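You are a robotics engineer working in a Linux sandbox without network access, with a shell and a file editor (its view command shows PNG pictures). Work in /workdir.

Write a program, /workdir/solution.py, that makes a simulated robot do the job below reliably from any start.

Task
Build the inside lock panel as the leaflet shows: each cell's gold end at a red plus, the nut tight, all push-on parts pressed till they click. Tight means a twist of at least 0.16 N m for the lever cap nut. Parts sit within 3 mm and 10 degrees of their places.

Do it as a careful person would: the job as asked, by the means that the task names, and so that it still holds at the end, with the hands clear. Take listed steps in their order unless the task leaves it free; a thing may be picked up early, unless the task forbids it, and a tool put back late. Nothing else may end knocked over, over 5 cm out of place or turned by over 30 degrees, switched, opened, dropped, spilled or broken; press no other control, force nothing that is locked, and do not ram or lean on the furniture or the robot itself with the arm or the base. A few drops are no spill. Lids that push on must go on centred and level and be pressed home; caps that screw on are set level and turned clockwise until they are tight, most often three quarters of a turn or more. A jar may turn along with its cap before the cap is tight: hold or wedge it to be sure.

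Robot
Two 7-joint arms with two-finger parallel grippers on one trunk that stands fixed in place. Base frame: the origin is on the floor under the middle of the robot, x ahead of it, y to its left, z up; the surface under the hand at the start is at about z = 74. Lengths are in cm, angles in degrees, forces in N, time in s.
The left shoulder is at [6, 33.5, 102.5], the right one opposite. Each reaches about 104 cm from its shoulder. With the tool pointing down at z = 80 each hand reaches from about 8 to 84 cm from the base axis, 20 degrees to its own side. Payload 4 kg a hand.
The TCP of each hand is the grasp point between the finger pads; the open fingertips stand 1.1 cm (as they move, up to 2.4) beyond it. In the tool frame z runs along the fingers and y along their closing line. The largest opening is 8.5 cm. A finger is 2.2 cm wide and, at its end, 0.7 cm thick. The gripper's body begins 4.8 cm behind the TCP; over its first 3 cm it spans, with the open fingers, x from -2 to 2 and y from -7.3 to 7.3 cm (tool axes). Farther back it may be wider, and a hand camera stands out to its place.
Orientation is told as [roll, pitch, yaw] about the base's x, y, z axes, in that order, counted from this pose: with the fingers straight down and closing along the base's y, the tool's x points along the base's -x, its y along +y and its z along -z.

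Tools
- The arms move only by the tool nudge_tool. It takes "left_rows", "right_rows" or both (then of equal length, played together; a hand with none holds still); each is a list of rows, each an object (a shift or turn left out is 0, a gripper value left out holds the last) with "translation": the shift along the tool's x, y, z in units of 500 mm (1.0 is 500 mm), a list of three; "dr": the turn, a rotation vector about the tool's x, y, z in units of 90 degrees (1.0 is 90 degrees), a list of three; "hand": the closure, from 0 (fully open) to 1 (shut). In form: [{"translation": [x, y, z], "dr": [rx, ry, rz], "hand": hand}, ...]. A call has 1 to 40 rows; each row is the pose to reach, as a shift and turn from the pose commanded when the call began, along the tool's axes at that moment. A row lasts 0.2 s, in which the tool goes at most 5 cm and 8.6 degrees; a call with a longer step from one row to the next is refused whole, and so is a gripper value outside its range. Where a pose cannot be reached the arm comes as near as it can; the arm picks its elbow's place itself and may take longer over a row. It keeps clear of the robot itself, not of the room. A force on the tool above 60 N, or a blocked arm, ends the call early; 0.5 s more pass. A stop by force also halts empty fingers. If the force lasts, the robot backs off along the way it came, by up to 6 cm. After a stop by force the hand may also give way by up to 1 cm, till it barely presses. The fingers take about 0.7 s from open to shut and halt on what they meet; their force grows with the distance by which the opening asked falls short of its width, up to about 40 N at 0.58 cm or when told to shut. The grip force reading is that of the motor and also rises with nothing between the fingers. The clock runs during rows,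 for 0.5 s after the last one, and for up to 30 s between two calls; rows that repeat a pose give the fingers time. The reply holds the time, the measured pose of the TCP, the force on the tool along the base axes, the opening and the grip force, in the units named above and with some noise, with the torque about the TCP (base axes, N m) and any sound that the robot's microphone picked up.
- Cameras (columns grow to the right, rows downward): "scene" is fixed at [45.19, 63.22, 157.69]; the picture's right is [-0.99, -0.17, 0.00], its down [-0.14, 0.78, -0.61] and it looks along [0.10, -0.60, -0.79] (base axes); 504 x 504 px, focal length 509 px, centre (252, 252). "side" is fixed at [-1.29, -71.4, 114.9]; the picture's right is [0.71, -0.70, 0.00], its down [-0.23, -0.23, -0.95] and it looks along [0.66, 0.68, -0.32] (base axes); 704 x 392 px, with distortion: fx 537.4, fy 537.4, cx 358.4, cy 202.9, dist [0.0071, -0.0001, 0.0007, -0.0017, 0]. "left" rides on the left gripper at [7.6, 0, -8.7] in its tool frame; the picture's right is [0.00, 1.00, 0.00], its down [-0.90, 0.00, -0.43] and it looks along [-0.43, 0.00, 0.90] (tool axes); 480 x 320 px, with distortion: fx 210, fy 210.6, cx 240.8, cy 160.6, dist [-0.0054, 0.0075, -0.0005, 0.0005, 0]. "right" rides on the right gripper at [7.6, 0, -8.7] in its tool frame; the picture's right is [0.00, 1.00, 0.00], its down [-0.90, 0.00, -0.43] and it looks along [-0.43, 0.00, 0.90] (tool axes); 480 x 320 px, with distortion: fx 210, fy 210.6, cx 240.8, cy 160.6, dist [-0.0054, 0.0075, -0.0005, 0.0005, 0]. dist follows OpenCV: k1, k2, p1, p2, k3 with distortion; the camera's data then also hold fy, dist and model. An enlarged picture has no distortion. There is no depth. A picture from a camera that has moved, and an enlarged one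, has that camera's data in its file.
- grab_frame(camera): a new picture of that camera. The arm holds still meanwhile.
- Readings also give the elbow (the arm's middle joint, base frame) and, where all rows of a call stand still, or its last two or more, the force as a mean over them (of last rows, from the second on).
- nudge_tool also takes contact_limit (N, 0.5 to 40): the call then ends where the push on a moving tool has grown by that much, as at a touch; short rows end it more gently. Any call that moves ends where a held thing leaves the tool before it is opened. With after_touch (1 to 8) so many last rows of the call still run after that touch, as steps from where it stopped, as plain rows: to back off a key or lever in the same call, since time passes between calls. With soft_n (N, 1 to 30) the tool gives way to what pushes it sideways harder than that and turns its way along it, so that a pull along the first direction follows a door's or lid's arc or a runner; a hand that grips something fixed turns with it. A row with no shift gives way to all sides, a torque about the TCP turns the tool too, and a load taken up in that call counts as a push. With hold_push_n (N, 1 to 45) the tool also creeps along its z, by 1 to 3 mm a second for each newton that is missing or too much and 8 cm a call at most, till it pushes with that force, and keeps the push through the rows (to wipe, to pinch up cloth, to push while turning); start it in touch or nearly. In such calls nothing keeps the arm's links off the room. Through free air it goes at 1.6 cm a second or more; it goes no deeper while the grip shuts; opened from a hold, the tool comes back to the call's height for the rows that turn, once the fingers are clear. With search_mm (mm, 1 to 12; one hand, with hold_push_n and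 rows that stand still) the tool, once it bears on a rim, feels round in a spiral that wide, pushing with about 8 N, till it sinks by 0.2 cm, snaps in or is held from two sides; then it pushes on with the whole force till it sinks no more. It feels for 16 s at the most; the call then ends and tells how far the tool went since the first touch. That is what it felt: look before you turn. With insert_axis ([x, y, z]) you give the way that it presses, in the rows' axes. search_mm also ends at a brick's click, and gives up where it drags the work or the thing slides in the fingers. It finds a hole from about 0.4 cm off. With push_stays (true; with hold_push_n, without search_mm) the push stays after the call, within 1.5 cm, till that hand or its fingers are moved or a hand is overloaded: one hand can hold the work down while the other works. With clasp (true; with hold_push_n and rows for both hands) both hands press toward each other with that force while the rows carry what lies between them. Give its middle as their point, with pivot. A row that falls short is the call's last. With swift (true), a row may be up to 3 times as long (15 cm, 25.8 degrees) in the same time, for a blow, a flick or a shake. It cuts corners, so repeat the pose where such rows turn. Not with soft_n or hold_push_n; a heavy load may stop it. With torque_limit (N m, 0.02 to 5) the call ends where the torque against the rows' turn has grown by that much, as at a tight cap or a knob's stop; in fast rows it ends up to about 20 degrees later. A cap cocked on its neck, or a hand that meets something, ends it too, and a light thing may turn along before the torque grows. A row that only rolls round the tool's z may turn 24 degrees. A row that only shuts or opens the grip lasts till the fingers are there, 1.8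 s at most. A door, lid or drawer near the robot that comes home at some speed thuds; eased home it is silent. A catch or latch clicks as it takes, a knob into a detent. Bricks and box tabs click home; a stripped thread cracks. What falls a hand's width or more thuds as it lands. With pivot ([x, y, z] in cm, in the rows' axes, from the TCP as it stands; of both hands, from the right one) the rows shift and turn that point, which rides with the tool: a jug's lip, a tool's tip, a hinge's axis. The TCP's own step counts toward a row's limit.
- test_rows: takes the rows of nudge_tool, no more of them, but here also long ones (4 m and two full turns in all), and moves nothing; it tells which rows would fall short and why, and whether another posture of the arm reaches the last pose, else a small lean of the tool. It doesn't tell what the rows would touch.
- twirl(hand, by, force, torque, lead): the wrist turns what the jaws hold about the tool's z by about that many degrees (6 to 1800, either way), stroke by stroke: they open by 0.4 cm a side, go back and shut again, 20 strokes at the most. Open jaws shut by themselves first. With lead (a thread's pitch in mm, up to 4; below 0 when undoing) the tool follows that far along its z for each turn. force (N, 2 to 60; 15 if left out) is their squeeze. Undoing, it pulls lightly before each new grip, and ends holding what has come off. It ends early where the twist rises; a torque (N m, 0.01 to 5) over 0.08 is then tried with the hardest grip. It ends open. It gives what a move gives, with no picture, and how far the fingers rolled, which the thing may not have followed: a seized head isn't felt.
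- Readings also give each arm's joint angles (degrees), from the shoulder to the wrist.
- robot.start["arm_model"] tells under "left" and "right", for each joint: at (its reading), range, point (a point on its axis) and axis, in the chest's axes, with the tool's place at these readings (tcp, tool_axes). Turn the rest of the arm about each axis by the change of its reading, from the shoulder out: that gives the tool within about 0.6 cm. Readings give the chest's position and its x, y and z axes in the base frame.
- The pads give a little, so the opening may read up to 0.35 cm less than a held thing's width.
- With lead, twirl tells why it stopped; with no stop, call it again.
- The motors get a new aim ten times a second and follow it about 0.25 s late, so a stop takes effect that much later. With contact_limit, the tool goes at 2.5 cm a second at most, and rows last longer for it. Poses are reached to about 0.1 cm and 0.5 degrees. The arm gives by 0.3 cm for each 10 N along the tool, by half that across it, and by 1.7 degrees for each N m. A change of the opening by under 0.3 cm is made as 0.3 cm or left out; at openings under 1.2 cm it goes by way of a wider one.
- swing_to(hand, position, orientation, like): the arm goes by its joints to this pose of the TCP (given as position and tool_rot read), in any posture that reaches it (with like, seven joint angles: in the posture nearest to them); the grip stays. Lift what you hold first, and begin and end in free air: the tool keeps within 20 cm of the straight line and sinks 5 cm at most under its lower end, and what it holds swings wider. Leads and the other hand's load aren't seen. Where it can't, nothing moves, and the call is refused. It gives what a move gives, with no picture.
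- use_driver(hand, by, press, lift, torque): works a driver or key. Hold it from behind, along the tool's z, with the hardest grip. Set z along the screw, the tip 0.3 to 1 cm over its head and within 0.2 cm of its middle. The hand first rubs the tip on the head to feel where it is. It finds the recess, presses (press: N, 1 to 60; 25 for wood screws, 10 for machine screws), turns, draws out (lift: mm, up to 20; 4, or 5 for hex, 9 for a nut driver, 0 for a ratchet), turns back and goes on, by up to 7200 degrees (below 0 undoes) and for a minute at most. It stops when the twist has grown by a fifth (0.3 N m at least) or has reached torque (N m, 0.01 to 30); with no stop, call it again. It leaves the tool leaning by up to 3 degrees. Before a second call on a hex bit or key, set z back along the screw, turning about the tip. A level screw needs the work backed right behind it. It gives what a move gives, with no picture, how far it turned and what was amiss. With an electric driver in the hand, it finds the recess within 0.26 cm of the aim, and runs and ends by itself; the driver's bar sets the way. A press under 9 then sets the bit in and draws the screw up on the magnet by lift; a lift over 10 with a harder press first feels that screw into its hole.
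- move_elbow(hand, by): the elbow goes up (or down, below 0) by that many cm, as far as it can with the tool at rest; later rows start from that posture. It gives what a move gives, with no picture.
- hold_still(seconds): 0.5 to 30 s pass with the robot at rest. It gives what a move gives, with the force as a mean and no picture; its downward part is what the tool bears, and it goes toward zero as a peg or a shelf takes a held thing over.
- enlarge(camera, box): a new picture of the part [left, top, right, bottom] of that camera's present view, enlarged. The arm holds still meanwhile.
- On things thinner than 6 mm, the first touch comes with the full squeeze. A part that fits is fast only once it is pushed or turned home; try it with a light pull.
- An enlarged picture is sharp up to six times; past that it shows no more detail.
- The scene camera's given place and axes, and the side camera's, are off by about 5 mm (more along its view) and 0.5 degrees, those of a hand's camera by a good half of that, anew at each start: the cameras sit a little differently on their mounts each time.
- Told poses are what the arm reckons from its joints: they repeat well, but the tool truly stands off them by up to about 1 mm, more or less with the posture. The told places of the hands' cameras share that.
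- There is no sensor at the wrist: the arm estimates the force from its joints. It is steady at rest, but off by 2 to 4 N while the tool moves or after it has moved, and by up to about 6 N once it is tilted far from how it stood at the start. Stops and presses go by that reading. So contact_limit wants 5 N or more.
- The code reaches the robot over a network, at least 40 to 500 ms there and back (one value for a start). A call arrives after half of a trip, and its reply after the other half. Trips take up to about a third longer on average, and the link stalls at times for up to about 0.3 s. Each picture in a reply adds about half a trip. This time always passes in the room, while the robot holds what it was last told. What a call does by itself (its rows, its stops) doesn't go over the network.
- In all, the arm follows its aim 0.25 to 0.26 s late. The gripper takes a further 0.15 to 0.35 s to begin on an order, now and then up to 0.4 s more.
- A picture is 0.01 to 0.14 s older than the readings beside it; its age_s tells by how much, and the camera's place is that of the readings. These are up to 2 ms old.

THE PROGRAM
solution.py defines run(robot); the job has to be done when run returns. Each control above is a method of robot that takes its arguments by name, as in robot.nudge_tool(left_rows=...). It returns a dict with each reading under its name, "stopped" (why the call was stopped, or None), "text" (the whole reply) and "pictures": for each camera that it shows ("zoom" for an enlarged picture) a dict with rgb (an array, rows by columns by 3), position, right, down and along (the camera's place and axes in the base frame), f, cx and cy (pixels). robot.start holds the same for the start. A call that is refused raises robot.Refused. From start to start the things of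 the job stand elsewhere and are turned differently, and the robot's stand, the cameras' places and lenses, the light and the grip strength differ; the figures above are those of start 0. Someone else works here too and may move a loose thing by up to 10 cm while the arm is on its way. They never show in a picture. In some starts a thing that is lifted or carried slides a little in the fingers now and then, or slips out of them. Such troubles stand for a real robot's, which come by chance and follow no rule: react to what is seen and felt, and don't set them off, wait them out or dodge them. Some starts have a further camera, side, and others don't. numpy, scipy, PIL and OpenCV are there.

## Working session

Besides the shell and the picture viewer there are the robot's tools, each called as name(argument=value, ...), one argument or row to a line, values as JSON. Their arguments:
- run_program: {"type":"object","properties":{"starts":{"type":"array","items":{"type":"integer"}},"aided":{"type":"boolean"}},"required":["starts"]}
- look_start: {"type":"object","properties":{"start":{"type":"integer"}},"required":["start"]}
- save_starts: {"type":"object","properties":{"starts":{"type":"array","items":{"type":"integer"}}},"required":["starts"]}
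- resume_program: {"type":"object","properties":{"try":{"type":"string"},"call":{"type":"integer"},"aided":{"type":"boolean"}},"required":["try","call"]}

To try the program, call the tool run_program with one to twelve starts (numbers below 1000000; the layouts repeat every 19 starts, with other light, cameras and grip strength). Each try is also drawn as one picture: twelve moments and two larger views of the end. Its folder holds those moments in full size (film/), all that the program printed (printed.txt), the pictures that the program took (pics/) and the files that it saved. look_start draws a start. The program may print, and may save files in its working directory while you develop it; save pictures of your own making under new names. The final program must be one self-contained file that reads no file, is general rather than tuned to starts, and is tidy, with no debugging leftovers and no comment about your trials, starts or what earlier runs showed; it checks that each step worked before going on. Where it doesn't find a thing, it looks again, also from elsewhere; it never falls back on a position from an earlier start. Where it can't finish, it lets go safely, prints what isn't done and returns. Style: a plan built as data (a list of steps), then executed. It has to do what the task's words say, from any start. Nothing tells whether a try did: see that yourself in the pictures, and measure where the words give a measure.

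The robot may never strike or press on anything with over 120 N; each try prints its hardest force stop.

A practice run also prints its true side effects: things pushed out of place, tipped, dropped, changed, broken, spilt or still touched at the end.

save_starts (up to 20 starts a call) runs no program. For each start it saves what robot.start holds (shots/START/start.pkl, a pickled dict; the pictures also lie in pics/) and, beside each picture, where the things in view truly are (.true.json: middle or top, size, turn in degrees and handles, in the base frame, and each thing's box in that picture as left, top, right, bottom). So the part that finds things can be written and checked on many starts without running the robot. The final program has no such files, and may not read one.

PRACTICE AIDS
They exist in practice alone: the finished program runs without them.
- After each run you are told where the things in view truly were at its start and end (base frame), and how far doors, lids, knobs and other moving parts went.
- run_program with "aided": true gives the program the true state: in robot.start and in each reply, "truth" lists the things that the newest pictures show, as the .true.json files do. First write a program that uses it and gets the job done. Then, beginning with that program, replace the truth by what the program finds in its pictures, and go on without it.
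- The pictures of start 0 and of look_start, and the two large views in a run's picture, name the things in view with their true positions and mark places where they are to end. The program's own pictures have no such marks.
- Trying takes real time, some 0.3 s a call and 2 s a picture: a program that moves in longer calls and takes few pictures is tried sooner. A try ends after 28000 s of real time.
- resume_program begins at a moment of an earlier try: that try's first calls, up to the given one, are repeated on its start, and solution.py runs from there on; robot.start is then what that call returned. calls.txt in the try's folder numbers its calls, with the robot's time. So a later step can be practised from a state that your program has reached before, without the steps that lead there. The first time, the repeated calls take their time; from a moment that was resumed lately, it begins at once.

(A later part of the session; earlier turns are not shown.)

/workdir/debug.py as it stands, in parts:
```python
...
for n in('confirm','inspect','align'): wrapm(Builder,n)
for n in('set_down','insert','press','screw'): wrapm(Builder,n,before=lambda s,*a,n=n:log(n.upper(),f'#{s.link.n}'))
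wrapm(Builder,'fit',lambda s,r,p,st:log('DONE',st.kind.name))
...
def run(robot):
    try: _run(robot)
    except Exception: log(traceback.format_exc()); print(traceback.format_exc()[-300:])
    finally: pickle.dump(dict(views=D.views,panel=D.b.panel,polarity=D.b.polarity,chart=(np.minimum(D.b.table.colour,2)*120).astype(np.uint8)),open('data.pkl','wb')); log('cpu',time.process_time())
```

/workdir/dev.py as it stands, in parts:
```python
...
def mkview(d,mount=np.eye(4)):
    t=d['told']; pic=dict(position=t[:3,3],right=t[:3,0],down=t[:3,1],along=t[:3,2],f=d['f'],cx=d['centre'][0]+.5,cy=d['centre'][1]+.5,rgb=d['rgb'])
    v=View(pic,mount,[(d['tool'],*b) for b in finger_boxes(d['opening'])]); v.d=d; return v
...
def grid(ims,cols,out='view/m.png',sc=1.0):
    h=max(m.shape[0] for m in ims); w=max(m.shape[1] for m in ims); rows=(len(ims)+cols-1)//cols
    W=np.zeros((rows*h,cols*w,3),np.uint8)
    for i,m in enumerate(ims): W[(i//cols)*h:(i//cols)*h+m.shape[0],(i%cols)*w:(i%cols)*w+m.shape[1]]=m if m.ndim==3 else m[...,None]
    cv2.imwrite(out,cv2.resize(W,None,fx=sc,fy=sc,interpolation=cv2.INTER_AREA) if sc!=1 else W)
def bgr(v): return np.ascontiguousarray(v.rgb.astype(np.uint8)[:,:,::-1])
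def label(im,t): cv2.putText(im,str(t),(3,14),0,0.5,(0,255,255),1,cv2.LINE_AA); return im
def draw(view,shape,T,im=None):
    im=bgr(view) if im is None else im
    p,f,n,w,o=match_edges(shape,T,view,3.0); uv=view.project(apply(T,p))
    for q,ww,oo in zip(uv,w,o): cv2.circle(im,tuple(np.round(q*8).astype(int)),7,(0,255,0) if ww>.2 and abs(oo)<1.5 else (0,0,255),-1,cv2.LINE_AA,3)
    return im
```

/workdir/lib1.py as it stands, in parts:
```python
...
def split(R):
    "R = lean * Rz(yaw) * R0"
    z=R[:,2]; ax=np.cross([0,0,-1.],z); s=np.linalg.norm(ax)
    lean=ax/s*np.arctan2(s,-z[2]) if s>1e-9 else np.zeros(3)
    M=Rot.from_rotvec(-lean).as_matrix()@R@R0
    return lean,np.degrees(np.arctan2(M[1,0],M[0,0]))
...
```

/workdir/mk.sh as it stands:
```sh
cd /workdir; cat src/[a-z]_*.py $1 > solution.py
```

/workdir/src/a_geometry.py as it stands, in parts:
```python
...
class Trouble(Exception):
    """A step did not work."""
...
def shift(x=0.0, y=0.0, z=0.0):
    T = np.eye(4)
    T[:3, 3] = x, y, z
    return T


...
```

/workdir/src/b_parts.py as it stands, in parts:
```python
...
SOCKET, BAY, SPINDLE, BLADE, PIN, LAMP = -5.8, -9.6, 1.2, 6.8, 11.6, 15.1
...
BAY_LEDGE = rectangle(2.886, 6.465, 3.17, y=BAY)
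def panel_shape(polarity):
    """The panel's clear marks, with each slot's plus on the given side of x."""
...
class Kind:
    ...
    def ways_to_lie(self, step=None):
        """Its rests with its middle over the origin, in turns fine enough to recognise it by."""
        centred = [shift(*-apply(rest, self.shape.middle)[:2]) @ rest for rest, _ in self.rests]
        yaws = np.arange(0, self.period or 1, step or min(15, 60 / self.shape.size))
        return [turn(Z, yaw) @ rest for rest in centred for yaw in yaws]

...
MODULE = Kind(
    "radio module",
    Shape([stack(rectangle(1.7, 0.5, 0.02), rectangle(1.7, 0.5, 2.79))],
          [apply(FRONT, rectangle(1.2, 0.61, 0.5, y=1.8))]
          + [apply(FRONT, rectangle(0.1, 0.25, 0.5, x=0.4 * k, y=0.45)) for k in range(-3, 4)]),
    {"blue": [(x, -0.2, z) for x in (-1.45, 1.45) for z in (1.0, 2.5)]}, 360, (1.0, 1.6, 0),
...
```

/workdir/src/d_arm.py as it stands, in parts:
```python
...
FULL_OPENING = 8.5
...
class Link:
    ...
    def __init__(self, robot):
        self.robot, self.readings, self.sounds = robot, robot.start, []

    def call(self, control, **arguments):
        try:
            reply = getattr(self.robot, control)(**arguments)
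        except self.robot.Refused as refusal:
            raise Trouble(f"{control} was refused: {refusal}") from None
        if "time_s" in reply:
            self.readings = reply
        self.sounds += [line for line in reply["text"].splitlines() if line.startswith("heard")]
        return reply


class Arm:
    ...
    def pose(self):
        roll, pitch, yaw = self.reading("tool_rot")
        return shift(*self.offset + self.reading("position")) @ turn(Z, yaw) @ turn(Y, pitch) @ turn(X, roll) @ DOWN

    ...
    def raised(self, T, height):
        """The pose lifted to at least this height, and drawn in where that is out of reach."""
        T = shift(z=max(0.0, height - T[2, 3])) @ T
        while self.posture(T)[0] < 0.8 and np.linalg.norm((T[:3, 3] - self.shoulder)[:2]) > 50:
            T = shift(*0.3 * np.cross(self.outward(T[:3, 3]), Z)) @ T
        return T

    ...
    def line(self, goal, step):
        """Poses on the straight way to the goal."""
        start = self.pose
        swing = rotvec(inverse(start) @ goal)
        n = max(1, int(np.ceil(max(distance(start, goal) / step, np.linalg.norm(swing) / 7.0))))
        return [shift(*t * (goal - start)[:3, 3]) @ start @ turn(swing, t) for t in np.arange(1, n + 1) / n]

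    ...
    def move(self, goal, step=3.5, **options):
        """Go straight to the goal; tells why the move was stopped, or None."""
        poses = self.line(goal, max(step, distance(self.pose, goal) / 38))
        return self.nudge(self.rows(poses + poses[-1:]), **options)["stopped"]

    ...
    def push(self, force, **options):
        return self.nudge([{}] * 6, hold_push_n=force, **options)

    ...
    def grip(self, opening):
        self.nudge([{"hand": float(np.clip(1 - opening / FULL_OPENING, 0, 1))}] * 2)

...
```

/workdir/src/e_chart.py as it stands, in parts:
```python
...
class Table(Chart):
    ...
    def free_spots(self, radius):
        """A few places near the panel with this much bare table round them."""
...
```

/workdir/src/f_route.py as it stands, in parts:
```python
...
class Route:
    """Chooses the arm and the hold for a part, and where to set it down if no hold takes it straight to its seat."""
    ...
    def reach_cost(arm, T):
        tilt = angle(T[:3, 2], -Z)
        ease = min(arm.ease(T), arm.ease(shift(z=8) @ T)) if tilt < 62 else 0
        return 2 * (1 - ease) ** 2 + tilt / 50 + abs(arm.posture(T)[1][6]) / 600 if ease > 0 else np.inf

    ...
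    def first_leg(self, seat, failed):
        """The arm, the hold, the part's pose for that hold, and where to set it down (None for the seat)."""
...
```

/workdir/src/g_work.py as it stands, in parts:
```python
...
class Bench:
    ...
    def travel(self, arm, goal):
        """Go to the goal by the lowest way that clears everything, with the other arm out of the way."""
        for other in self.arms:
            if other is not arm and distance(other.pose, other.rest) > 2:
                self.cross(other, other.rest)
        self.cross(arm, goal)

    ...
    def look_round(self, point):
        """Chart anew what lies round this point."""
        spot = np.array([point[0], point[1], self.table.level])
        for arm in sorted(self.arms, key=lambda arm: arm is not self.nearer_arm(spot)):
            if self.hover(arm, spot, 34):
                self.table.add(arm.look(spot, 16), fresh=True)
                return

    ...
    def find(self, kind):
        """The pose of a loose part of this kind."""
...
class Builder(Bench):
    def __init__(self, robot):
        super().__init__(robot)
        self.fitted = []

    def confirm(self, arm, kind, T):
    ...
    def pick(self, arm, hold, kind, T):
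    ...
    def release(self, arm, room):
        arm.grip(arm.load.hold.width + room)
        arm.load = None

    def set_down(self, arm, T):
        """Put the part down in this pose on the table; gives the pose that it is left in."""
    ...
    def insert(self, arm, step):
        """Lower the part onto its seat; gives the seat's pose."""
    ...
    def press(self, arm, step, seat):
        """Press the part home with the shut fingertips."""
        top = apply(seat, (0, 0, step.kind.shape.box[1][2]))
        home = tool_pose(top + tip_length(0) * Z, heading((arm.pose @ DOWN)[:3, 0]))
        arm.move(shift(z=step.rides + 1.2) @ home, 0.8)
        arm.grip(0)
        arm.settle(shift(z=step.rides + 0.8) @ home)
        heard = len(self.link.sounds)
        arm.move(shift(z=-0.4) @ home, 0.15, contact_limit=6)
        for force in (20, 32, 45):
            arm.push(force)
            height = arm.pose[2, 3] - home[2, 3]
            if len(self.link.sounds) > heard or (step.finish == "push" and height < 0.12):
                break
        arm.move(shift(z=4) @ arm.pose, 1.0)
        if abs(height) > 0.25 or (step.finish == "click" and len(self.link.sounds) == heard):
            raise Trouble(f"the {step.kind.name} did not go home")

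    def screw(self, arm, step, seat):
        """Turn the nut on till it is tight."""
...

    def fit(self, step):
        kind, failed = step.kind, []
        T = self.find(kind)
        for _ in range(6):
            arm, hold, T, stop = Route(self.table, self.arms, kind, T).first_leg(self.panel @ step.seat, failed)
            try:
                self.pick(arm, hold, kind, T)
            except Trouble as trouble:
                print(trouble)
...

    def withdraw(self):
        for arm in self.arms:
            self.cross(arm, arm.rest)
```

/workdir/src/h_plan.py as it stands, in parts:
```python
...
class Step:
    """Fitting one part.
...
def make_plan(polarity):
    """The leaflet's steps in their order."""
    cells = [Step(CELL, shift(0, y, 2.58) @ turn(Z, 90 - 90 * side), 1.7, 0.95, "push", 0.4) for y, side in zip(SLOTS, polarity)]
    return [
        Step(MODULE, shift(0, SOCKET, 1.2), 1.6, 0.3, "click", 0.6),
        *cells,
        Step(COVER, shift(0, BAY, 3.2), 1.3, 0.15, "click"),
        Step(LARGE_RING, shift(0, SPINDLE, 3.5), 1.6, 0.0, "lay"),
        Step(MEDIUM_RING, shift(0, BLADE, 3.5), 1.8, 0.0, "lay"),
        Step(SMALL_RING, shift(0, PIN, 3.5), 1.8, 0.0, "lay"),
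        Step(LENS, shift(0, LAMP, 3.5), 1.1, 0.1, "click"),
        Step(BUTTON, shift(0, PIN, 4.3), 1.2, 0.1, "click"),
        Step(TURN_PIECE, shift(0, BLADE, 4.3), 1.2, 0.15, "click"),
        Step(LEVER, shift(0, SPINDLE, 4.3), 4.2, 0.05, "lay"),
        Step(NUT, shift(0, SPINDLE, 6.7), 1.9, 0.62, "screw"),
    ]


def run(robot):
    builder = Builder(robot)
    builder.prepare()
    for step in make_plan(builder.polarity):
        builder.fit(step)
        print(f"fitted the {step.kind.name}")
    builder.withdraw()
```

View /workdir/runs/017_start0/film.png

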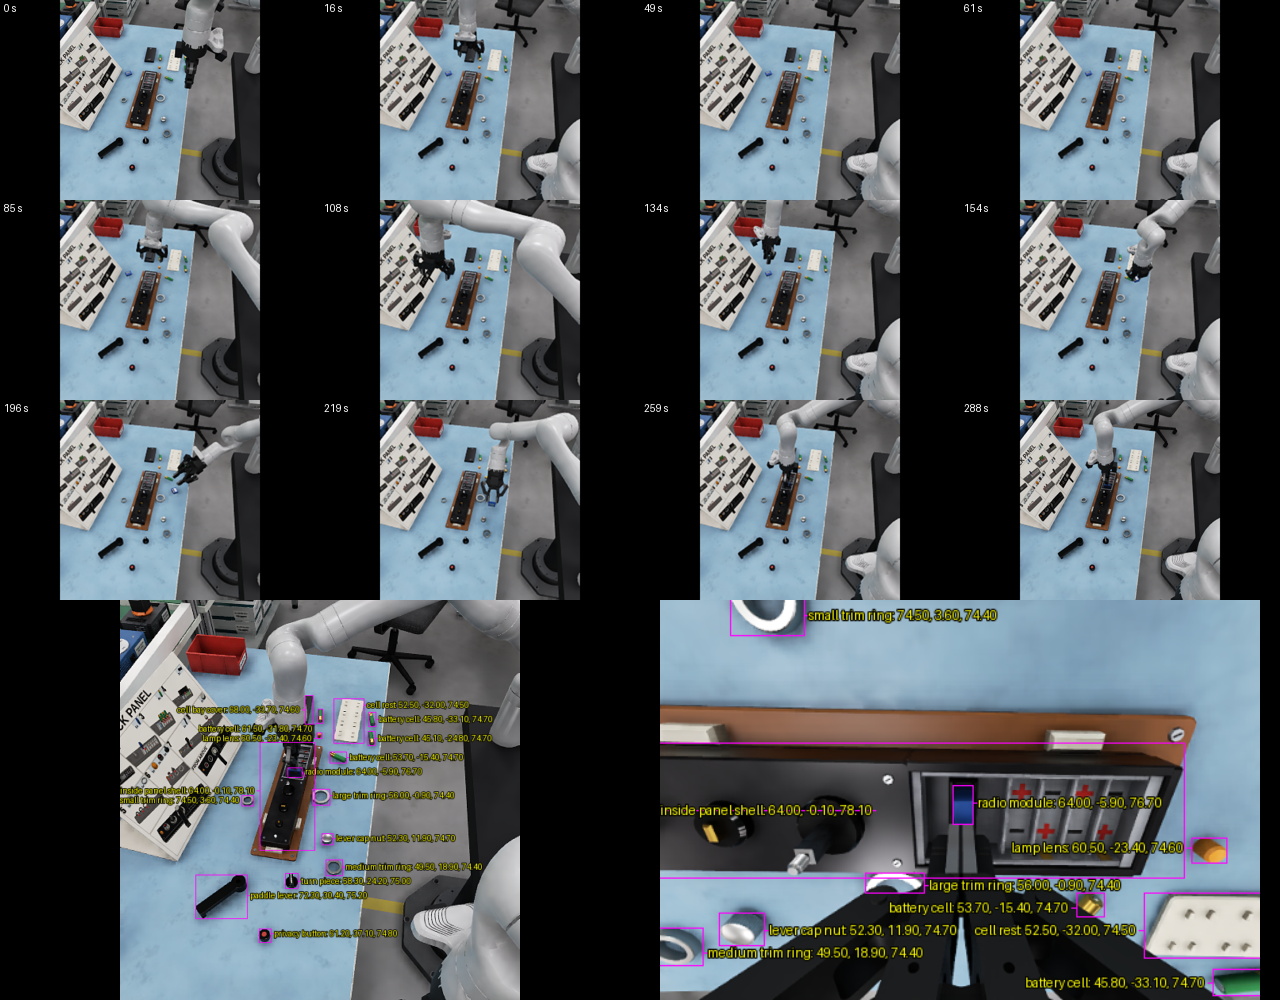

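```bash
cd /workdir; python - <<'E'
p='src/g_work.py'; s=open(p).read()
s=s.replace('''        heard = len(self.link.sounds)
        arm.move(shift(z=-0.4) @ home''','''        arm.move(shift(z=-0.4) @ home''')
s=s.replace('''            if len(self.link.sounds) > heard or (step.finish == "push" and height < 0.12):
                break
''','''            if self.link.clicked or (step.finish == "push" and height < 0.12):
                break
''')
s=s.replace('''(step.finish == "click" and len(self.link.sounds) == heard):''','''(step.finish == "click" and not self.link.clicked):''')
a=s.index('    def fit(self, step):'); b=s.index('    def withdraw')
s=s[:a]+'''    def fetch(self, step, failed):
        """Get the part into a hand that can fit it; gives that arm."""
        kind = step.kind
        T = self.find(kind)
        for _ in range(5):
            arm, hold, T, stop = Route(self.table, self.arms, kind, T).first_leg(self.panel @ step.seat, failed)
            self.busy = arm
            failed.append((arm, T @ hold.tool))
            self.pick(arm, hold, kind, T)
            failed.pop()
            if stop is None:
                return arm
            T = self.set_down(arm, stop)
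        raise Trouble(f"no way was found to take the {kind.name} to its seat")

    def finish(self, arm, step, seat):
        if step.finish == "screw":
            return self.screw(arm, step, seat)
        if step.finish != "push":
            arm.push(12 if step.finish == "click" else 8)
        self.release(arm, step.room)
        if step.finish == "lay":
            arm.move(shift(z=5) @ arm.pose, 1.0)
        else:
            self.press(arm, step, seat)

    def recover(self):
        """Put down what is still held, get clear, and look at the place where things went wrong."""
        arm = self.busy
        if arm is None:
            return
        if arm.load and arm.opening > 0.3:
            load = arm.load
            rests = [spot @ T for spot in self.table.free_spots(load.kind.shape.size / 2 + 3)
                     for T in load.kind.ways_to_lie(30)]
            goal = min((T @ load.hold.tool for T in rests), key=lambda T: Route.reach_cost(arm, T))
            self.travel(arm, shift(z=4) @ goal)
            arm.move(goal, 0.2, contact_limit=6)
        arm.load = None
        arm.grip(min(arm.opening + 1.0, FULL_OPENING))
        place = arm.pose[:3, 3]
        arm.move(arm.raised(arm.pose, place[2] + 5), 1.0)
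        self.look_round(place)

    def fit(self, step):
        failed = []
        for _ in range(5):
            self.busy = None
            try:
                arm = self.fetch(step, failed)
                self.link.clicked = False
                self.finish(arm, step, self.insert(arm, step))
                self.fitted.append(step)
                return
            except Trouble as trouble:
                print(trouble)
                if self.busy is None:
                    raise
                self.recover()
        raise Trouble(f"the {step.kind.name} could not be fitted")

'''+s[b:]
s=s.replace('''        self.fitted = []
''','''        self.fitted, self.busy = [], None
''')
open(p,'w').write(s)
p='src/d_arm.py'; s=open(p).read()
s=s.replace('self.robot, self.readings, self.sounds = robot, robot.start, []','self.robot, self.readings, self.clicked = robot, robot.start, False')
s=s.replace('''        self.sounds += [line for line in reply["text"].splitlines() if line.startswith("heard")]
''','''        heard = " ".join(line for line in reply["text"].splitlines() if line.startswith("heard"))
        self.clicked |= "snap" in heard or "click" in heard
''')
open(p,'w').write(s)
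p='src/h_plan.py'; s=open(p).read()
s=s.replace('Step(MODULE, shift(0, SOCKET, 1.2), 1.6, 0.3, "click", 0.6)','Step(MODULE, shift(0, SOCKET, 1.33), 1.5, 0.5, "click", 0.6)')
s=s.replace('''        print(f"fitted the {step.kind.name}")
''','')
open(p,'w').write(s)
p='debug.py'; s=open(p).read()
s=s.replace("for n in('set_down','insert','press','screw')","for n in('set_down','insert','press','screw','recover')").replace("print(traceback.format_exc()[-300:])","print(traceback.format_exc()[-120:])")
open(p,'w').write(s)
E
sh mk.sh debug.py
```

```text
(no output)
```

run_program(
  starts=[0,1,2,4],
  aided=true,
)

```text
start 0: the program ran to its end; ended at 1318 s after 697 calls; force stops 0; side effects: none; picture: runs/018_start0/film.png
truly, at the start (base frame, cm): large trim ring middle [56.0, -0.9, 74.4], turned 81.0 degrees; medium trim ring middle [49.5, 18.9, 74.4], turned 29.0 degrees; small trim ring middle [74.5, 3.6, 74.4], turned -90.0 degrees; paddle lever middle [72.3, 30.4, 75.2], turned 141.0 degrees; battery cell middle [53.7, -15.4, 74.7], turned -114.0 degrees; battery cell middle [45.1, -24.8, 74.7], turned 12.0 degrees; battery cell middle [45.8, -33.1, 74.7], turned -165.0 degrees; battery cell middle [61.5, -31.8, 74.7], turned 9.0 degrees; lever cap nut middle [52.3, 11.9, 74.7], turned 144.0 degrees; turn piece middle [58.3, 24.2, 75.0], turned -163.0 degrees; privacy button middle [61.2, 37.1, 74.8], turned 13.0 degrees; lamp lens middle [60.5, -23.4, 74.6], turned 117.0 degrees; radio module middle [77.2, -15.5, 74.5], turned 127.0 degrees; cell bay cover middle [68.0, -33.7, 74.6], turned 93.0 degrees; cell rest middle [52.5, -32.0, 74.5], turned -90.0 degrees; inside panel shell middle [64.0, 0.0, 78.1], turned -90.0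 degrees
truly, at the end (base frame, cm): large trim ring middle [64.0, 1.1, 77.9], turned 2.0 degrees; medium trim ring middle [63.9, 6.7, 77.9], turned -51.0 degrees; small trim ring middle [63.9, 11.5, 77.9], turned -170.0 degrees; paddle lever middle [59.7, 1.2, 79.5], turned -90.0 degrees; battery cell middle [64.2, -9.2, 76.6], turned -90.0 degrees; battery cell middle [64.2, -11.0, 76.6], turned 90.0 degrees; battery cell middle [64.2, -12.9, 76.6], turned -89.0 degrees; battery cell middle [64.2, -14.6, 76.6], turned -90.0 degrees; lever cap nut middle [64.0, 1.2, 81.4], turned 63.0 degrees; turn piece middle [63.9, 6.8, 79.4], turned -90.0 degrees; privacy button middle [63.9, 11.6, 79.1], turned -87.0 degrees; lamp lens middle [63.9, 15.1, 78.2], turned 78.0 degrees; radio module middle [64.0, -5.8, 76.7], turned -88.0 degrees; cell bay cover middle [64.1, -9.6, 77.9], turned -90.0 degrees; cell rest middle [52.5, -32.0, 74.5], turned -90.0 degrees
the cell is not where it was seen
the cell is not where it was seen
the cell is not where it was seen

start 1: the program ran to its end; ended at 1158 s after 603 calls; force stops 0; side effects: none; picture: runs/018_start1/film.png
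truly, at the start (base frame, cm): large trim ring middle [48.0, 29.3, 74.4], turned -72.0 degrees; medium trim ring middle [50.0, 39.0, 74.4], turned 8.0 degrees; small trim ring middle [68.7, -5.2, 74.4], turned -87.0 degrees; paddle lever middle [63.6, 20.1, 75.2], turned 87.0 degrees; battery cell middle [41.4, -17.8, 74.7], turned 154.0 degrees; battery cell middle [59.0, -33.1, 74.7], turned 11.0 degrees; battery cell middle [41.0, -40.8, 75.1], turned 87.0 degrees; battery cell middle [54.1, -42.5, 74.7], turned 39.0 degrees; lever cap nut middle [81.7, 26.4, 74.7], turned -125.0 degrees; turn piece middle [43.6, 13.9, 75.0], turned -121.0 degrees; privacy button middle [49.4, -18.6, 74.8], turned -46.0 degrees; lamp lens middle [68.9, -14.4, 74.6], turned 104.0 degrees; radio module middle [71.5, 2.5, 74.5], turned -69.0 degrees; cell bay cover middle [70.0, -27.5, 74.6], turned -118.0 degrees; inside panel shell middle [59.0, -5.0, 78.1], turned -90.0 degrees; cell rest middle [46.1, -37.4, 74.5], turned -91.0 degrees
truly, at the end (base frame, cm): large trim ring middle [59.1, -3.7, 77.9], turned -152.0 degrees; medium trim ring middle [59.1, 1.9, 77.9], turned -104.0 degrees; small trim ring middle [59.1, 6.7, 77.9], turned -31.0 degrees; paddle lever middle [54.7, -3.6, 79.5], turned -91.0 degrees; battery cell middle [59.1, -15.9, 76.6], turned 89.0 degrees; battery cell middle [59.0, -19.5, 76.7], turned 90.0 degrees; battery cell middle [59.1, -14.1, 76.6], turned -90.0 degrees; battery cell middle [59.1, -17.7, 76.6], turned -90.0 degrees; lever cap nut middle [59.0, -3.7, 81.4], turned 143.0 degrees; turn piece middle [59.1, 1.9, 79.4], turned -90.0 degrees; privacy button middle [59.1, 6.7, 79.1], turned 34.0 degrees; lamp lens middle [59.1, 10.2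, 78.2], turned -176.0 degrees; radio module middle [59.0, -10.7, 76.7], turned -91.0 degrees; cell bay cover middle [59.0, -14.5, 77.9], turned -90.0 degrees; cell rest middle [46.1, -37.4, 74.5], turned -91.0 degrees
the cell bay cover is not where it was seen

start 2: the program ran to its end; ended at 1533 s after 750 calls; force stops 0; side effects: none; picture: runs/018_start2/film.png
truly, at the start (base frame, cm): large trim ring middle [50.5, 31.2, 74.4], turned -106.0 degrees; medium trim ring middle [64.8, 17.6, 74.4], turned -98.0 degrees; small trim ring middle [58.4, 26.8, 74.4], turned 14.0 degrees; paddle lever middle [45.5, 19.1, 75.2], turned 0.0 degrees; battery cell middle [41.5, -23.0, 74.7], turned -154.0 degrees; battery cell middle [41.1, -30.8, 74.7], turned 164.0 degrees; battery cell middle [45.6, -48.8, 75.3], turned 90.0 degrees; battery cell middle [40.5, -55.4, 74.7], turned 53.0 degrees; lever cap nut middle [72.4, 6.1, 74.7], turned -136.0 degrees; turn piece middle [48.6, -24.1, 75.0], turned 19.0 degrees; privacy button middle [70.7, -12.2, 74.8], turned -51.0 degrees; lamp lens middle [46.5, -5.8, 74.6], turned 43.0 degrees; radio module middle [45.6, 6.4, 74.5], turned -128.0 degrees; cell bay cover middle [54.0, -59.0, 74.6], turned -160.0 degrees; inside panel shell middle [59.0, -10.0, 78.1], turned -90.0 degrees; cell rest middle [47.5, -42.0, 74.5], turned -90.0 degrees
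truly, at the end (base frame, cm): large trim ring middle [59.1, -8.8, 77.9], turned 173.0 degrees; medium trim ring middle [59.1, -3.2, 77.9], turned -171.0 degrees; small trim ring middle [59.1, 1.7, 77.9], turned -67.0 degrees; paddle lever middle [54.7, -8.8, 79.5], turned -91.0 degrees; battery cell middle [59.0, -22.7, 76.6], turned -90.0 degrees; battery cell middle [59.0, -21.0, 76.6], turned 89.0 degrees; battery cell middle [59.0, -24.6, 76.6], turned 89.0 degrees; battery cell middle [59.0, -19.2, 76.6], turned -90.0 degrees; lever cap nut middle [59.0, -8.8, 81.4], turned -110.0 degrees; turn piece middle [59.1, -3.2, 79.4], turned 89.0 degrees; privacy button middle [59.1, 1.6, 79.1], turned -12.0 degrees; lamp lens middle [59.1, 5.1, 78.2], turned 107.0 degrees; radio module middle [59.0, -15.8, 76.7], turned -91.0 degrees; cell bay cover middle [58.9, -19.6, 77.9], turned -90.0 degrees; inside panel shell middle [59.0, -10.0, 78.1], turned -90.0 degrees; cell rest middle [47.5, -42.0, 74.5], turned -90.0 degrees
the cell is not where it was seen
the nut did not come tight
the lever cap nut was not found
e 1057, in find
    raise Trouble(f"the {kind.name} was not found")
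<run_path>.Trouble: the lever cap nut was not found

start 4: the program ran to its end; ended at 1374 s after 756 calls; force stops 0; side effects: none; picture: runs/018_start4/film.png
truly, at the start (base frame, cm): large trim ring middle [45.0, 35.0, 74.4], turned 54.0 degrees; medium trim ring middle [40.4, 16.1, 74.4], turned -17.0 degrees; small trim ring middle [37.8, 2.6, 74.4], turned -58.0 degrees; paddle lever middle [59.2, 28.3, 75.2], turned 1.0 degrees; battery cell middle [41.7, -17.4, 74.7], turned -55.0 degrees; battery cell middle [48.3, -31.7, 75.0], turned -87.0 degrees; battery cell middle [33.8, -40.2, 74.7], turned -178.0 degrees; battery cell middle [46.5, -44.3, 75.3], turned -107.0 degrees; lever cap nut middle [55.6, 18.2, 74.7], turned 68.0 degrees; turn piece middle [63.3, -0.4, 75.0], turned -14.0 degrees; privacy button middle [40.4, 9.7, 74.8], turned 78.0 degrees; lamp lens middle [44.6, -0.9, 74.6], turned 56.0 degrees; radio module middle [65.3, -28.1, 74.5], turned 118.0 degrees; cell bay cover middle [70.7, -40.6, 74.6], turned 121.0 degrees; inside panel shell middle [54.0, -5.0, 78.1], turned -90.0 degrees; cell rest middle [45.0, -40.9, 74.5], turned -78.0 degrees
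truly, at the end (base frame, cm): large trim ring middle [54.0, -3.7, 77.9], turned -47.0 degrees; medium trim ring middle [54.1, 1.9, 77.9], turned 23.0 degrees; small trim ring middle [54.0, 6.7, 77.9], turned -15.0 degrees; paddle lever middle [49.7, -3.7, 79.5], turned -91.0 degrees; battery cell middle [54.0, -17.7, 76.6], turned -90.0 degrees; battery cell middle [54.0, -15.9, 76.6], turned 90.0 degrees; battery cell middle [54.0, -19.5, 76.6], turned 89.0 degrees; battery cell middle [54.0, -14.1, 76.6], turned -91.0 degrees; lever cap nut middle [54.0, -3.7, 81.4], turned -7.0 degrees; turn piece middle [54.0, 1.9, 79.4], turned 90.0 degrees; privacy button middle [54.0, 6.7, 79.1], turned 118.0 degrees; lamp lens middle [54.0, 10.2, 78.2], turned 116.0 degrees; radio module middle [54.0, -10.7, 76.7], turned -91.0 degrees; cell bay cover middle [53.9, -14.5, 77.9], turned -90.0 degrees; inside panel shell middle [54.0, -4.9, 78.1], turned -90.0 degrees; cell rest middle [45.1, -40.9, 74.5], turned -77.0 degrees
the right hand was stopped on its way: stopped in row 5 (right hand): the held thing left the tool; the commanded pose is now the measured one
the lever cap nut is not where it was seen
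the nut did not come tight
the lever cap nut was not found
e 1057, in find
    raise Trouble(f"the {kind.name} was not found")
<run_path>.Trouble: the lever cap nut was not found
```

```bash
cd /workdir; for s in 0 1 2 4; do echo == $s; grep -E "twirl|TROUBLE|cpu [0-9.]+$" runs/018_start$s/log.txt | grep -v route | cut -c1-250; grep -A3 SCREW runs/018_start$s/log.txt | head -2 | tail -1 | cut -c1-150; done
```

```text
== 0
  291.5     confirm TROUBLE the cell is not where it was seen
  291.5   pick TROUBLE the cell is not where it was seen
  516.3     confirm TROUBLE the cell is not where it was seen
  516.3   pick TROUBLE the cell is not where it was seen
  532.9     confirm TROUBLE the cell is not where it was seen
  532.9   pick TROUBLE the cell is not where it was seen
 1183.8     #692 twirl l {'by': 1080, 'force': 20, 'lead': 1.0, 'torque': 0.3} tip [-0.2   1.07  7.58] F [3.7, 0.7, -0.8] w 3.84 ['fingers rolled: 830.0', 'strokes: 6']
 1243.7     #693 twirl l {'by': 1080, 'force': 20, 'lead': 1.0, 'torque': 0.3} tip [-0.19  1.27  7.42] F [2.6, -2.0, -0.9] w 3.84 ['fingers rolled: 720.0', 'strokes: 5']
 1309.5     #694 twirl l {'by': 1080, 'force': 20, 'lead': 1.0, 'torque': 0.3} tip [-0.11  1.18  7.24] F [1.1, -2.4, -0.3] w 3.84 ['fingers rolled: 605.0', 'strokes: 6', 'stopped: the twist at the wrist rose to the torque asked for']
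 1317.8 cpu 38.006471528
 1122.0     #691 nudge l {'hold_push_n': 5} tip [-0.22  0.93  7.66] F [2.3, 0.6, 4.3] w 2.53 
== 1
  490.9     confirm TROUBLE the cell bay cover is not where it was seen
  490.9   pick TROUBLE the cell bay cover is not where it was seen
 1025.5     #598 twirl l {'by': 1080, 'force': 20, 'lead': 1.0, 'torque': 0.3} tip [-0.04  1.21  7.71] F [3.2, 0.7, -0.5] w 3.84 ['fingers rolled: 840.0', 'strokes: 6']
 1085.0     #599 twirl l {'by': 1080, 'force': 20, 'lead': 1.0, 'torque': 0.3} tip [-0.03  1.15  7.51] F [1.4, -0.5, 0.7] w 3.84 ['fingers rolled: 720.0', 'strokes: 5']
 1150.0     #600 twirl l {'by': 1080, 'force': 20, 'lead': 1.0, 'torque': 0.3} tip [-0.07  1.22  7.42] F [2.3, 0.6, -0.9] w 3.84 ['fingers rolled: 604.0', 'strokes: 6', 'stopped: the twist at the wrist rose to the torque asked for']
 1158.0 cpu 30.381865306
  963.2     #597 nudge l {'hold_push_n': 5} tip [-0.01  1.21  7.69] F [1.5, 0.4, 4.7] w 2.55 
== 2
  514.0     confirm TROUBLE the cell is not where it was seen
  514.0   pick TROUBLE the cell is not where it was seen
 1231.3     #640 twirl r {'by': 1080, 'force': 20, 'lead': 1.0, 'torque': 0.3} tip [-0.08  1.42  7.63] F [-1.0, -0.4, -0.9] w 3.84 ['fingers rolled: 970.0', 'strokes: 6']
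 1291.2     #641 twirl r {'by': 1080, 'force': 20, 'lead': 1.0, 'torque': 0.3} tip [-0.02  1.38  7.49] F [0.2, 0.0, -0.2] w 3.84 ['fingers rolled: 720.0', 'strokes: 5']
 1344.4     #642 twirl r {'by': 1080, 'force': 20, 'lead': 1.0, 'torque': 0.3} tip [-0.07  1.39  7.44] F [0.2, -0.6, -0.7] w 3.84 ['fingers rolled: 450.0', 'strokes: 5', 'stopped: the twist at the wrist rose to the torque asked for']
 1346.2   screw TROUBLE the nut did not come tight
 1532.9   find TROUBLE the lever cap nut was not found
 1532.9 fit TROUBLE the lever cap nut was not found
 1532.9 cpu 46.525663689
 1164.6     #639 nudge r {'hold_push_n': 5} tip [-0.06  1.63  7.69] F [-2.9, -2.0, 5.0] w 2.57 
== 4
  143.2   set_down TROUBLE the right hand was stopped on its way: stopped in row 5 (right hand): the held thing left the tool; the commanded pose is now the measured one
 1002.9     confirm TROUBLE the lever cap nut is not where it was seen
 1002.9   pick TROUBLE the lever cap nut is not where it was seen
 1100.2     #647 twirl l {'by': 1080, 'force': 20, 'lead': 1.0, 'torque': 0.3} tip [0.08 1.2  7.79] F [0.4, -1.9, -0.2] w 3.87 ['fingers rolled: 850.0', 'strokes: 6']
 1159.6     #648 twirl l {'by': 1080, 'force': 20, 'lead': 1.0, 'torque': 0.3} tip [0.19 1.36 7.63] F [0.0, -1.2, 0.3] w 3.87 ['fingers rolled: 720.0', 'strokes: 5']
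 1224.1     #649 twirl l {'by': 1080, 'force': 20, 'lead': 1.0, 'torque': 0.3} tip [-0.01  1.41  7.69] F [-1.9, -1.5, 0.2] w 3.93 ['fingers rolled: 579.0', 'strokes: 6', 'stopped: the twist at the wrist rose to the torque asked for']
 1225.7   screw TROUBLE the nut did not come tight
 1374.1   find TROUBLE the lever cap nut was not found
 1374.1 fit TROUBLE the lever cap nut was not found
 1374.1 cpu 51.965535354
 1038.4     #646 nudge l {'hold_push_n': 5} tip [0.08 1.12 7.92] F [-1.0, -2.1, 4.8] w 2.6 
```

```bash
cd /workdir; grep -B12 -A14 "left the tool" runs/018_start4/log.txt | cut -c1-190 | head -44; echo; grep -h -B4 "confirm TROUBLE" runs/018_start{0,1,2,4}/log.txt | cut -c1-170
```

```text
   89.1 calibrated left [53.9  -5.04 74.05  0.03 -0.01  0.02] [-0.2   0.06 -0.12 -0.2  -0.01 -0.23]
  114.6   FIND radio module #58
  123.0       recognise radio module #61 [  10.58  -21.82    0.51  -28.25  111.32 -111.4 ] 0.89
  125.0       triangulate [  10.6   -21.83    0.51  -28.33  111.26 -111.33] 0.89
  125.0   route right w 2.8 fits False tilt 15 cost 0.41 stop [  -7.49   30.33    0.48  -29.65  110.33 -110.41] cpu 3.5
  125.0   PICK #63
  133.3       confirm #66 [0.05 0.01 0.  ] 0.95
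  138.7     #70 nudge r {'contact_limit': 7} tip [ 10.74 -23.4    0.5 ] F [0.6, 0.0, 0.8] w 3.93 
  138.7       confirm #71 [-0.03 -0.02  0.  ] 0.96
  141.7       inspect #74 [ 0.05 -0.05  0.02  0.08  0.26  0.03] free [0.05 0.03 0.23] ag 0.86 y -0.05
  141.7   picked w 2.79
  141.7   SET_DOWN #74
  143.2     #75 nudge r {} tip [ 10.83 -23.39  11.6 ] F [-1.5, 1.6, 0.1] w 0.0 ['stopped in row 5 (right hand): the held thing left the tool; the commanded pose is now the measured one']
  143.2   set_down TROUBLE the right hand was stopped on its way: stopped in row 5 (right hand): the held thing left the tool; the commanded pose is now the measured one
  143.2   RECOVER #75
  148.6   FIND radio module #79
  151.3       recognise radio module #81 [  10.07  -21.61    0.51  -37.68  104.25 -104.32] 0.94
  153.2       triangulate [  10.09  -21.61    0.51  -37.68  104.24 -104.32] 0.94
  153.2   route right w 2.8 fits False tilt 15 cost 0.51 stop [-11.15 -21.6    0.52 -87.78 -23.55  23.58] cpu 4.0
  153.2   PICK #83
  168.3       confirm #86 [-0.06 -0.04  0.  ] 0.98
  172.0     #88 nudge r {'contact_limit': 7} tip [ 10.42 -23.11   0.58] F [0.3, -0.6, 1.6] w 3.87 
  172.0       confirm #89 [0.01 0.02 0.  ] 0.98
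  174.8       inspect #92 [-0.03  0.05  0.01 -0.08  0.17 -0.13] free [-0.03  0.02  0.14] ag 0.9 y 0.05
  174.8   picked w 2.79
  174.8   SET_DOWN #92
  187.4     #95 nudge r {'contact_limit': 12} tip [-11.4  -20.03   3.48] F [1.3, -0.2, 1.8] w 2.79 
  187.4       inspect #96 [ 0.3  -0.12  0.16  0.11  3.51  0.1 ] free [0.25 0.22 3.24] ag 0.89 y -0.07

  278.6   PICK #139
  285.6       confirm #142 [ 0.03 -0.07  0.  ] 0.97
  291.5     #146 nudge r {'contact_limit': 7} tip [ -2.44 -31.98   0.48] F [2.9, -0.5, 2.4] w 2.48 
  291.5       confirm #147 [0.34 1.12 0.  ] 0.0
  291.5     confirm TROUBLE the cell is not where it was seen
--
  507.1   PICK #299
  510.6       confirm #302 [ 0.03 -0.    0.  ] 0.99
  516.3     #306 nudge r {'contact_limit': 7} tip [-10.36 -15.32   0.46] F [2.5, 0.5, 2.1] w 2.48 
  516.3       confirm #307 [ 0.03 -0.01  0.  ] 0.0
  516.3     confirm TROUBLE the cell is not where it was seen
--
  525.8   PICK #315
  529.3       confirm #318 [ 0.05 -0.01  0.  ] 0.99
  532.9     #320 nudge r {'contact_limit': 7} tip [-10.35 -15.38   0.46] F [2.4, 0.0, 3.6] w 2.48 
  532.9       confirm #321 [-0. -0.  0.] 0.0
  532.9     confirm TROUBLE the cell is not where it was seen
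--
  479.0   PICK #280
  484.9       confirm #283 [ 0.05 -0.02  0.  ] 0.88
  490.9     #287 nudge r {'contact_limit': 7} tip [ 11.05 -22.52   1.31] F [-0.9, -1.6, 1.3] w 6.95 ['stopped in row 8 (right hand)']
  490.9       confirm #288 [-0.97 -0.46  0.  ] 0.0
  490.9     confirm TROUBLE the cell bay cover is not where it was seen
--
  496.1   PICK #266
  507.3       confirm #269 [0.07 0.11 0.  ] 1.0
  514.0     #273 nudge r {'contact_limit': 7} tip [-13.41  -4.26   0.41] F [-0.3, -1.4, 0.7] w 2.47 
  514.0       confirm #274 [0.03 0.02 0.  ] 0.0
  514.0     confirm TROUBLE the cell is not where it was seen
--
  993.1   PICK #609
  997.6       confirm #612 [0.01 0.07 0.  ] 0.8
 1002.9     #616 nudge l {'contact_limit': 7} tip [ 1.54 23.34  0.42] F [-1.2, -1.3, 1.4] w 3.68 
 1002.9       confirm #617 [-0.28  0.89  0.  ] 0.0
 1002.9     confirm TROUBLE the lever cap nut is not where it was seen
```

```bash
cd /workdir; cat > vw.py <<'E'
# usage: vw.py run:n,n,... [run:n...]   (n = call number, or a tag)
from dev import *
K={k.name:k for k in list(globals().values()) if isinstance(k,Kind)}
ims=[]; sc=0.7
for arg in sys.argv[1:]:
    if ':' not in arg: sc=float(arg); continue
    run,sel=arg.split(':'); sel=sel.split(','); d=load(f'runs/{run}/data.pkl')
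    for v in d['views']:
        if str(v['n']) in sel or v['tag'] in sel:
            w=mkview(v,v['mount'])
            if 'panel' in v:
                w.blockers=v['blockers']; S=panel_shape(d['polarity']); S.marks.append(BAY_LEDGE); im=draw(w,S,v['panel'])
            else: im=draw(w,K[v['kind']].shape,v['P']) if 'P' in v else bgr(w)
            ims.append(label(im,f"{run[4:]} {v['n']} {v['tag']}"))
grid(ims,4 if sc>0.55 else 6,sc=sc)
E
./py vw.py 018_start0:147,307,321 018_start1:288 018_start2:274 018_start4:617,96,74; grep -h inspect runs/018_start4/log.txt | cut -c9-130
```

```text
      inspect #74 [ 0.05 -0.05  0.02  0.08  0.26  0.03] free [0.05 0.03 0.23] ag 0.86 y -0.05
      inspect #92 [-0.03  0.05  0.01 -0.08  0.17 -0.13] free [-0.03  0.02  0.14] ag 0.9 y 0.05
      inspect #96 [ 0.3  -0.12  0.16  0.11  3.51  0.1 ] free [0.25 0.22 3.24] ag 0.89 y -0.07
      inspect #113 [-0.08  0.08  0.13  0.2   0.41  0.31] free [-0.1   0.15  0.34] ag 0.8 y 0.08
      inspect #117 [-0.15 -0.02  0.05  0.07 -0.06  0.02] free [-0.15  0.06 -0.13] ag 0.79 y 0.07
      inspect #135 [-0.11  0.09 -0.    0.82 -0.86 -0.92] free [-0.11  0.17 -4.37] ag 0.88 y 0.08
      inspect #139 [ 0.08  0.03 -0.01 -0.14 -0.99 -0.4 ] free [ 0.13  0.09 -4.96] ag 0.85 y 0.12
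      inspect #172 [ 0.08 -0.18 -0.07  0.05  0.72 -0.28] free [ 0.11 -0.11  0.72] ag 0.92 y -0.18
      inspect #176 [-0.03 -0.05 -0.02 -0.08  0.21 -0.11] free [-0.02 -0.03  0.21] ag 1.0 y -0.23
      inspect #193 [ 0.02 -0.01 -0.    0.    0.75  0.17] free [ 0.03 -0.02  0.99] ag 0.96 y -0.01
      inspect #197 [-0.07 -0.09 -0.01  0.01 -0.34 -0.06] free [-0.06 -0.03 -0.1 ] ag 0.87 y -0.09
      inspect #228 [ 0.02 -0.06 -0.01 -0.    0.36  0.13] free [ 0.05 -0.06  0.98] ag 0.84 y -0.06
      inspect #232 [-0.08 -0.    0.    0.01  0.1  -0.07] free [-0.   -0.13  1.74] ag 0.72 y -0.07
      inspect #261 [ 0.   -0.09  0.    0.    0.43  0.09] free [ 0.01 -0.01  0.56] ag 0.83 y -0.09
      inspect #265 [-0.06  0.2  -0.01 -0.01  0.   -0.07] free [-0.04 -0.05  0.44] ag 0.82 y 0.11
      inspect #295 [ 0.03 -0.11 -0.02  0.    0.67  0.17] free [ 0.1  -0.16  2.37] ag 0.93 y -0.11
      inspect #299 [-0.03 -0.01 -0.02  0.02 -2.53 -0.4 ] free [-0.01 -0.07 -2.06] ag 0.82 y -0.12
      inspect #330 [ 0.02 -0.06 -0.04 -0.06 -0.02  0.34] free [ 0.03 -0.05  0.02] ag 0.96 y -0.06
      inspect #334 [ 0.15  0.1   0.03  0.02  0.07 -0.08] free [0.15 0.03 0.03] ag 0.94 y 0.04
      inspect #365 [-0.09  0.09  0.03 -0.01  0.19 -0.  ] free [-0.11  0.05 -0.12] ag 0.91 y 0.09
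      inspect #369 [ 0.15  0.   -0.    0.09  0.02 -0.  ] free [ 0.15 -0.    0.04] ag 0.88 y 0.09
      inspect #395 [-0.07 -0.01  0.06  0.2  -0.   -0.  ] free [-0.09  0.08 -0.29] ag 0.98 y -0.01
      inspect #399 [ 0.01  0.05  0.   -0.13 -0.21 -0.  ] free [ 0.01  0.01 -0.23] ag 1.0 y 0.04
      inspect #426 [-0.04 -0.04  0.06  0.16  0.09  0.  ] free [-0.09  0.13 -0.55] ag 0.97 y -0.04
      inspect #430 [-0.04  0.05  0.01 -0.08 -0.59  0.  ] free [-0.05  0.02 -0.78] ag 0.99 y 0.02
      inspect #455 [-0.12 -0.07  0.09  0.19 -1.05  0.  ] free [-0.19  0.18 -1.06] ag 0.85 y -0.07
      inspect #459 [-0.03  0.12  0.02 -0.02 -0.23 -0.  ] free [-0.04  0.04 -0.21] ag 0.79 y 0.05
      inspect #493 [-0.02 -0.04  0.02 -0.17  1.13  0.  ] free [-0.    0.01  1.61] ag 0.77 y -0.04
      inspect #497 [ 0.02  0.05 -0.02  0.08  0.85 -0.  ] free [ 0.04 -0.05  1.09] ag 0.8 y 0.01
      inspect #532 [-0.03 -0.07  0.03 -0.1   0.8   0.88] free [-0.05  0.05  0.95] ag 0.93 y -0.08
      inspect #536 [0.01 0.07 0.05 0.05 0.38 0.09] free [-0.04  0.12  1.55] ag 0.84 y -0.01
      inspect #554 [-0.04  0.12  0.02 -0.25  0.43  0.38] free [-0.07  0.07  0.79] ag 0.96 y 0.12
      inspect #558 [-0.05 -0.04  0.01 -0.01 -0.09 -0.  ] free [-0.09  0.08  0.11] ag 0.91 y 0.08
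      inspect #591 [-0.06 -0.04  0.02  0.06  2.26 -0.96] free [-0.17  0.26  0.68] ag 0.69 y 0.03
      inspect #595 [-0.03  0.14  0.06 -0.01  1.6   0.12] free [-0.11  0.18  1.29] ag 0.87 y 0.17
      inspect #636 [-0.01  0.23  0.01  0.05  1.41 -0.  ] free [-0.06  0.09  2.73] ag 0.79 y 0.23
      inspect #639 [ 0.03 -0.11  0.01  0.02 -0.08 -0.  ] free [-0.17  0.26 -2.22] ag 0.81 y 0.11
```

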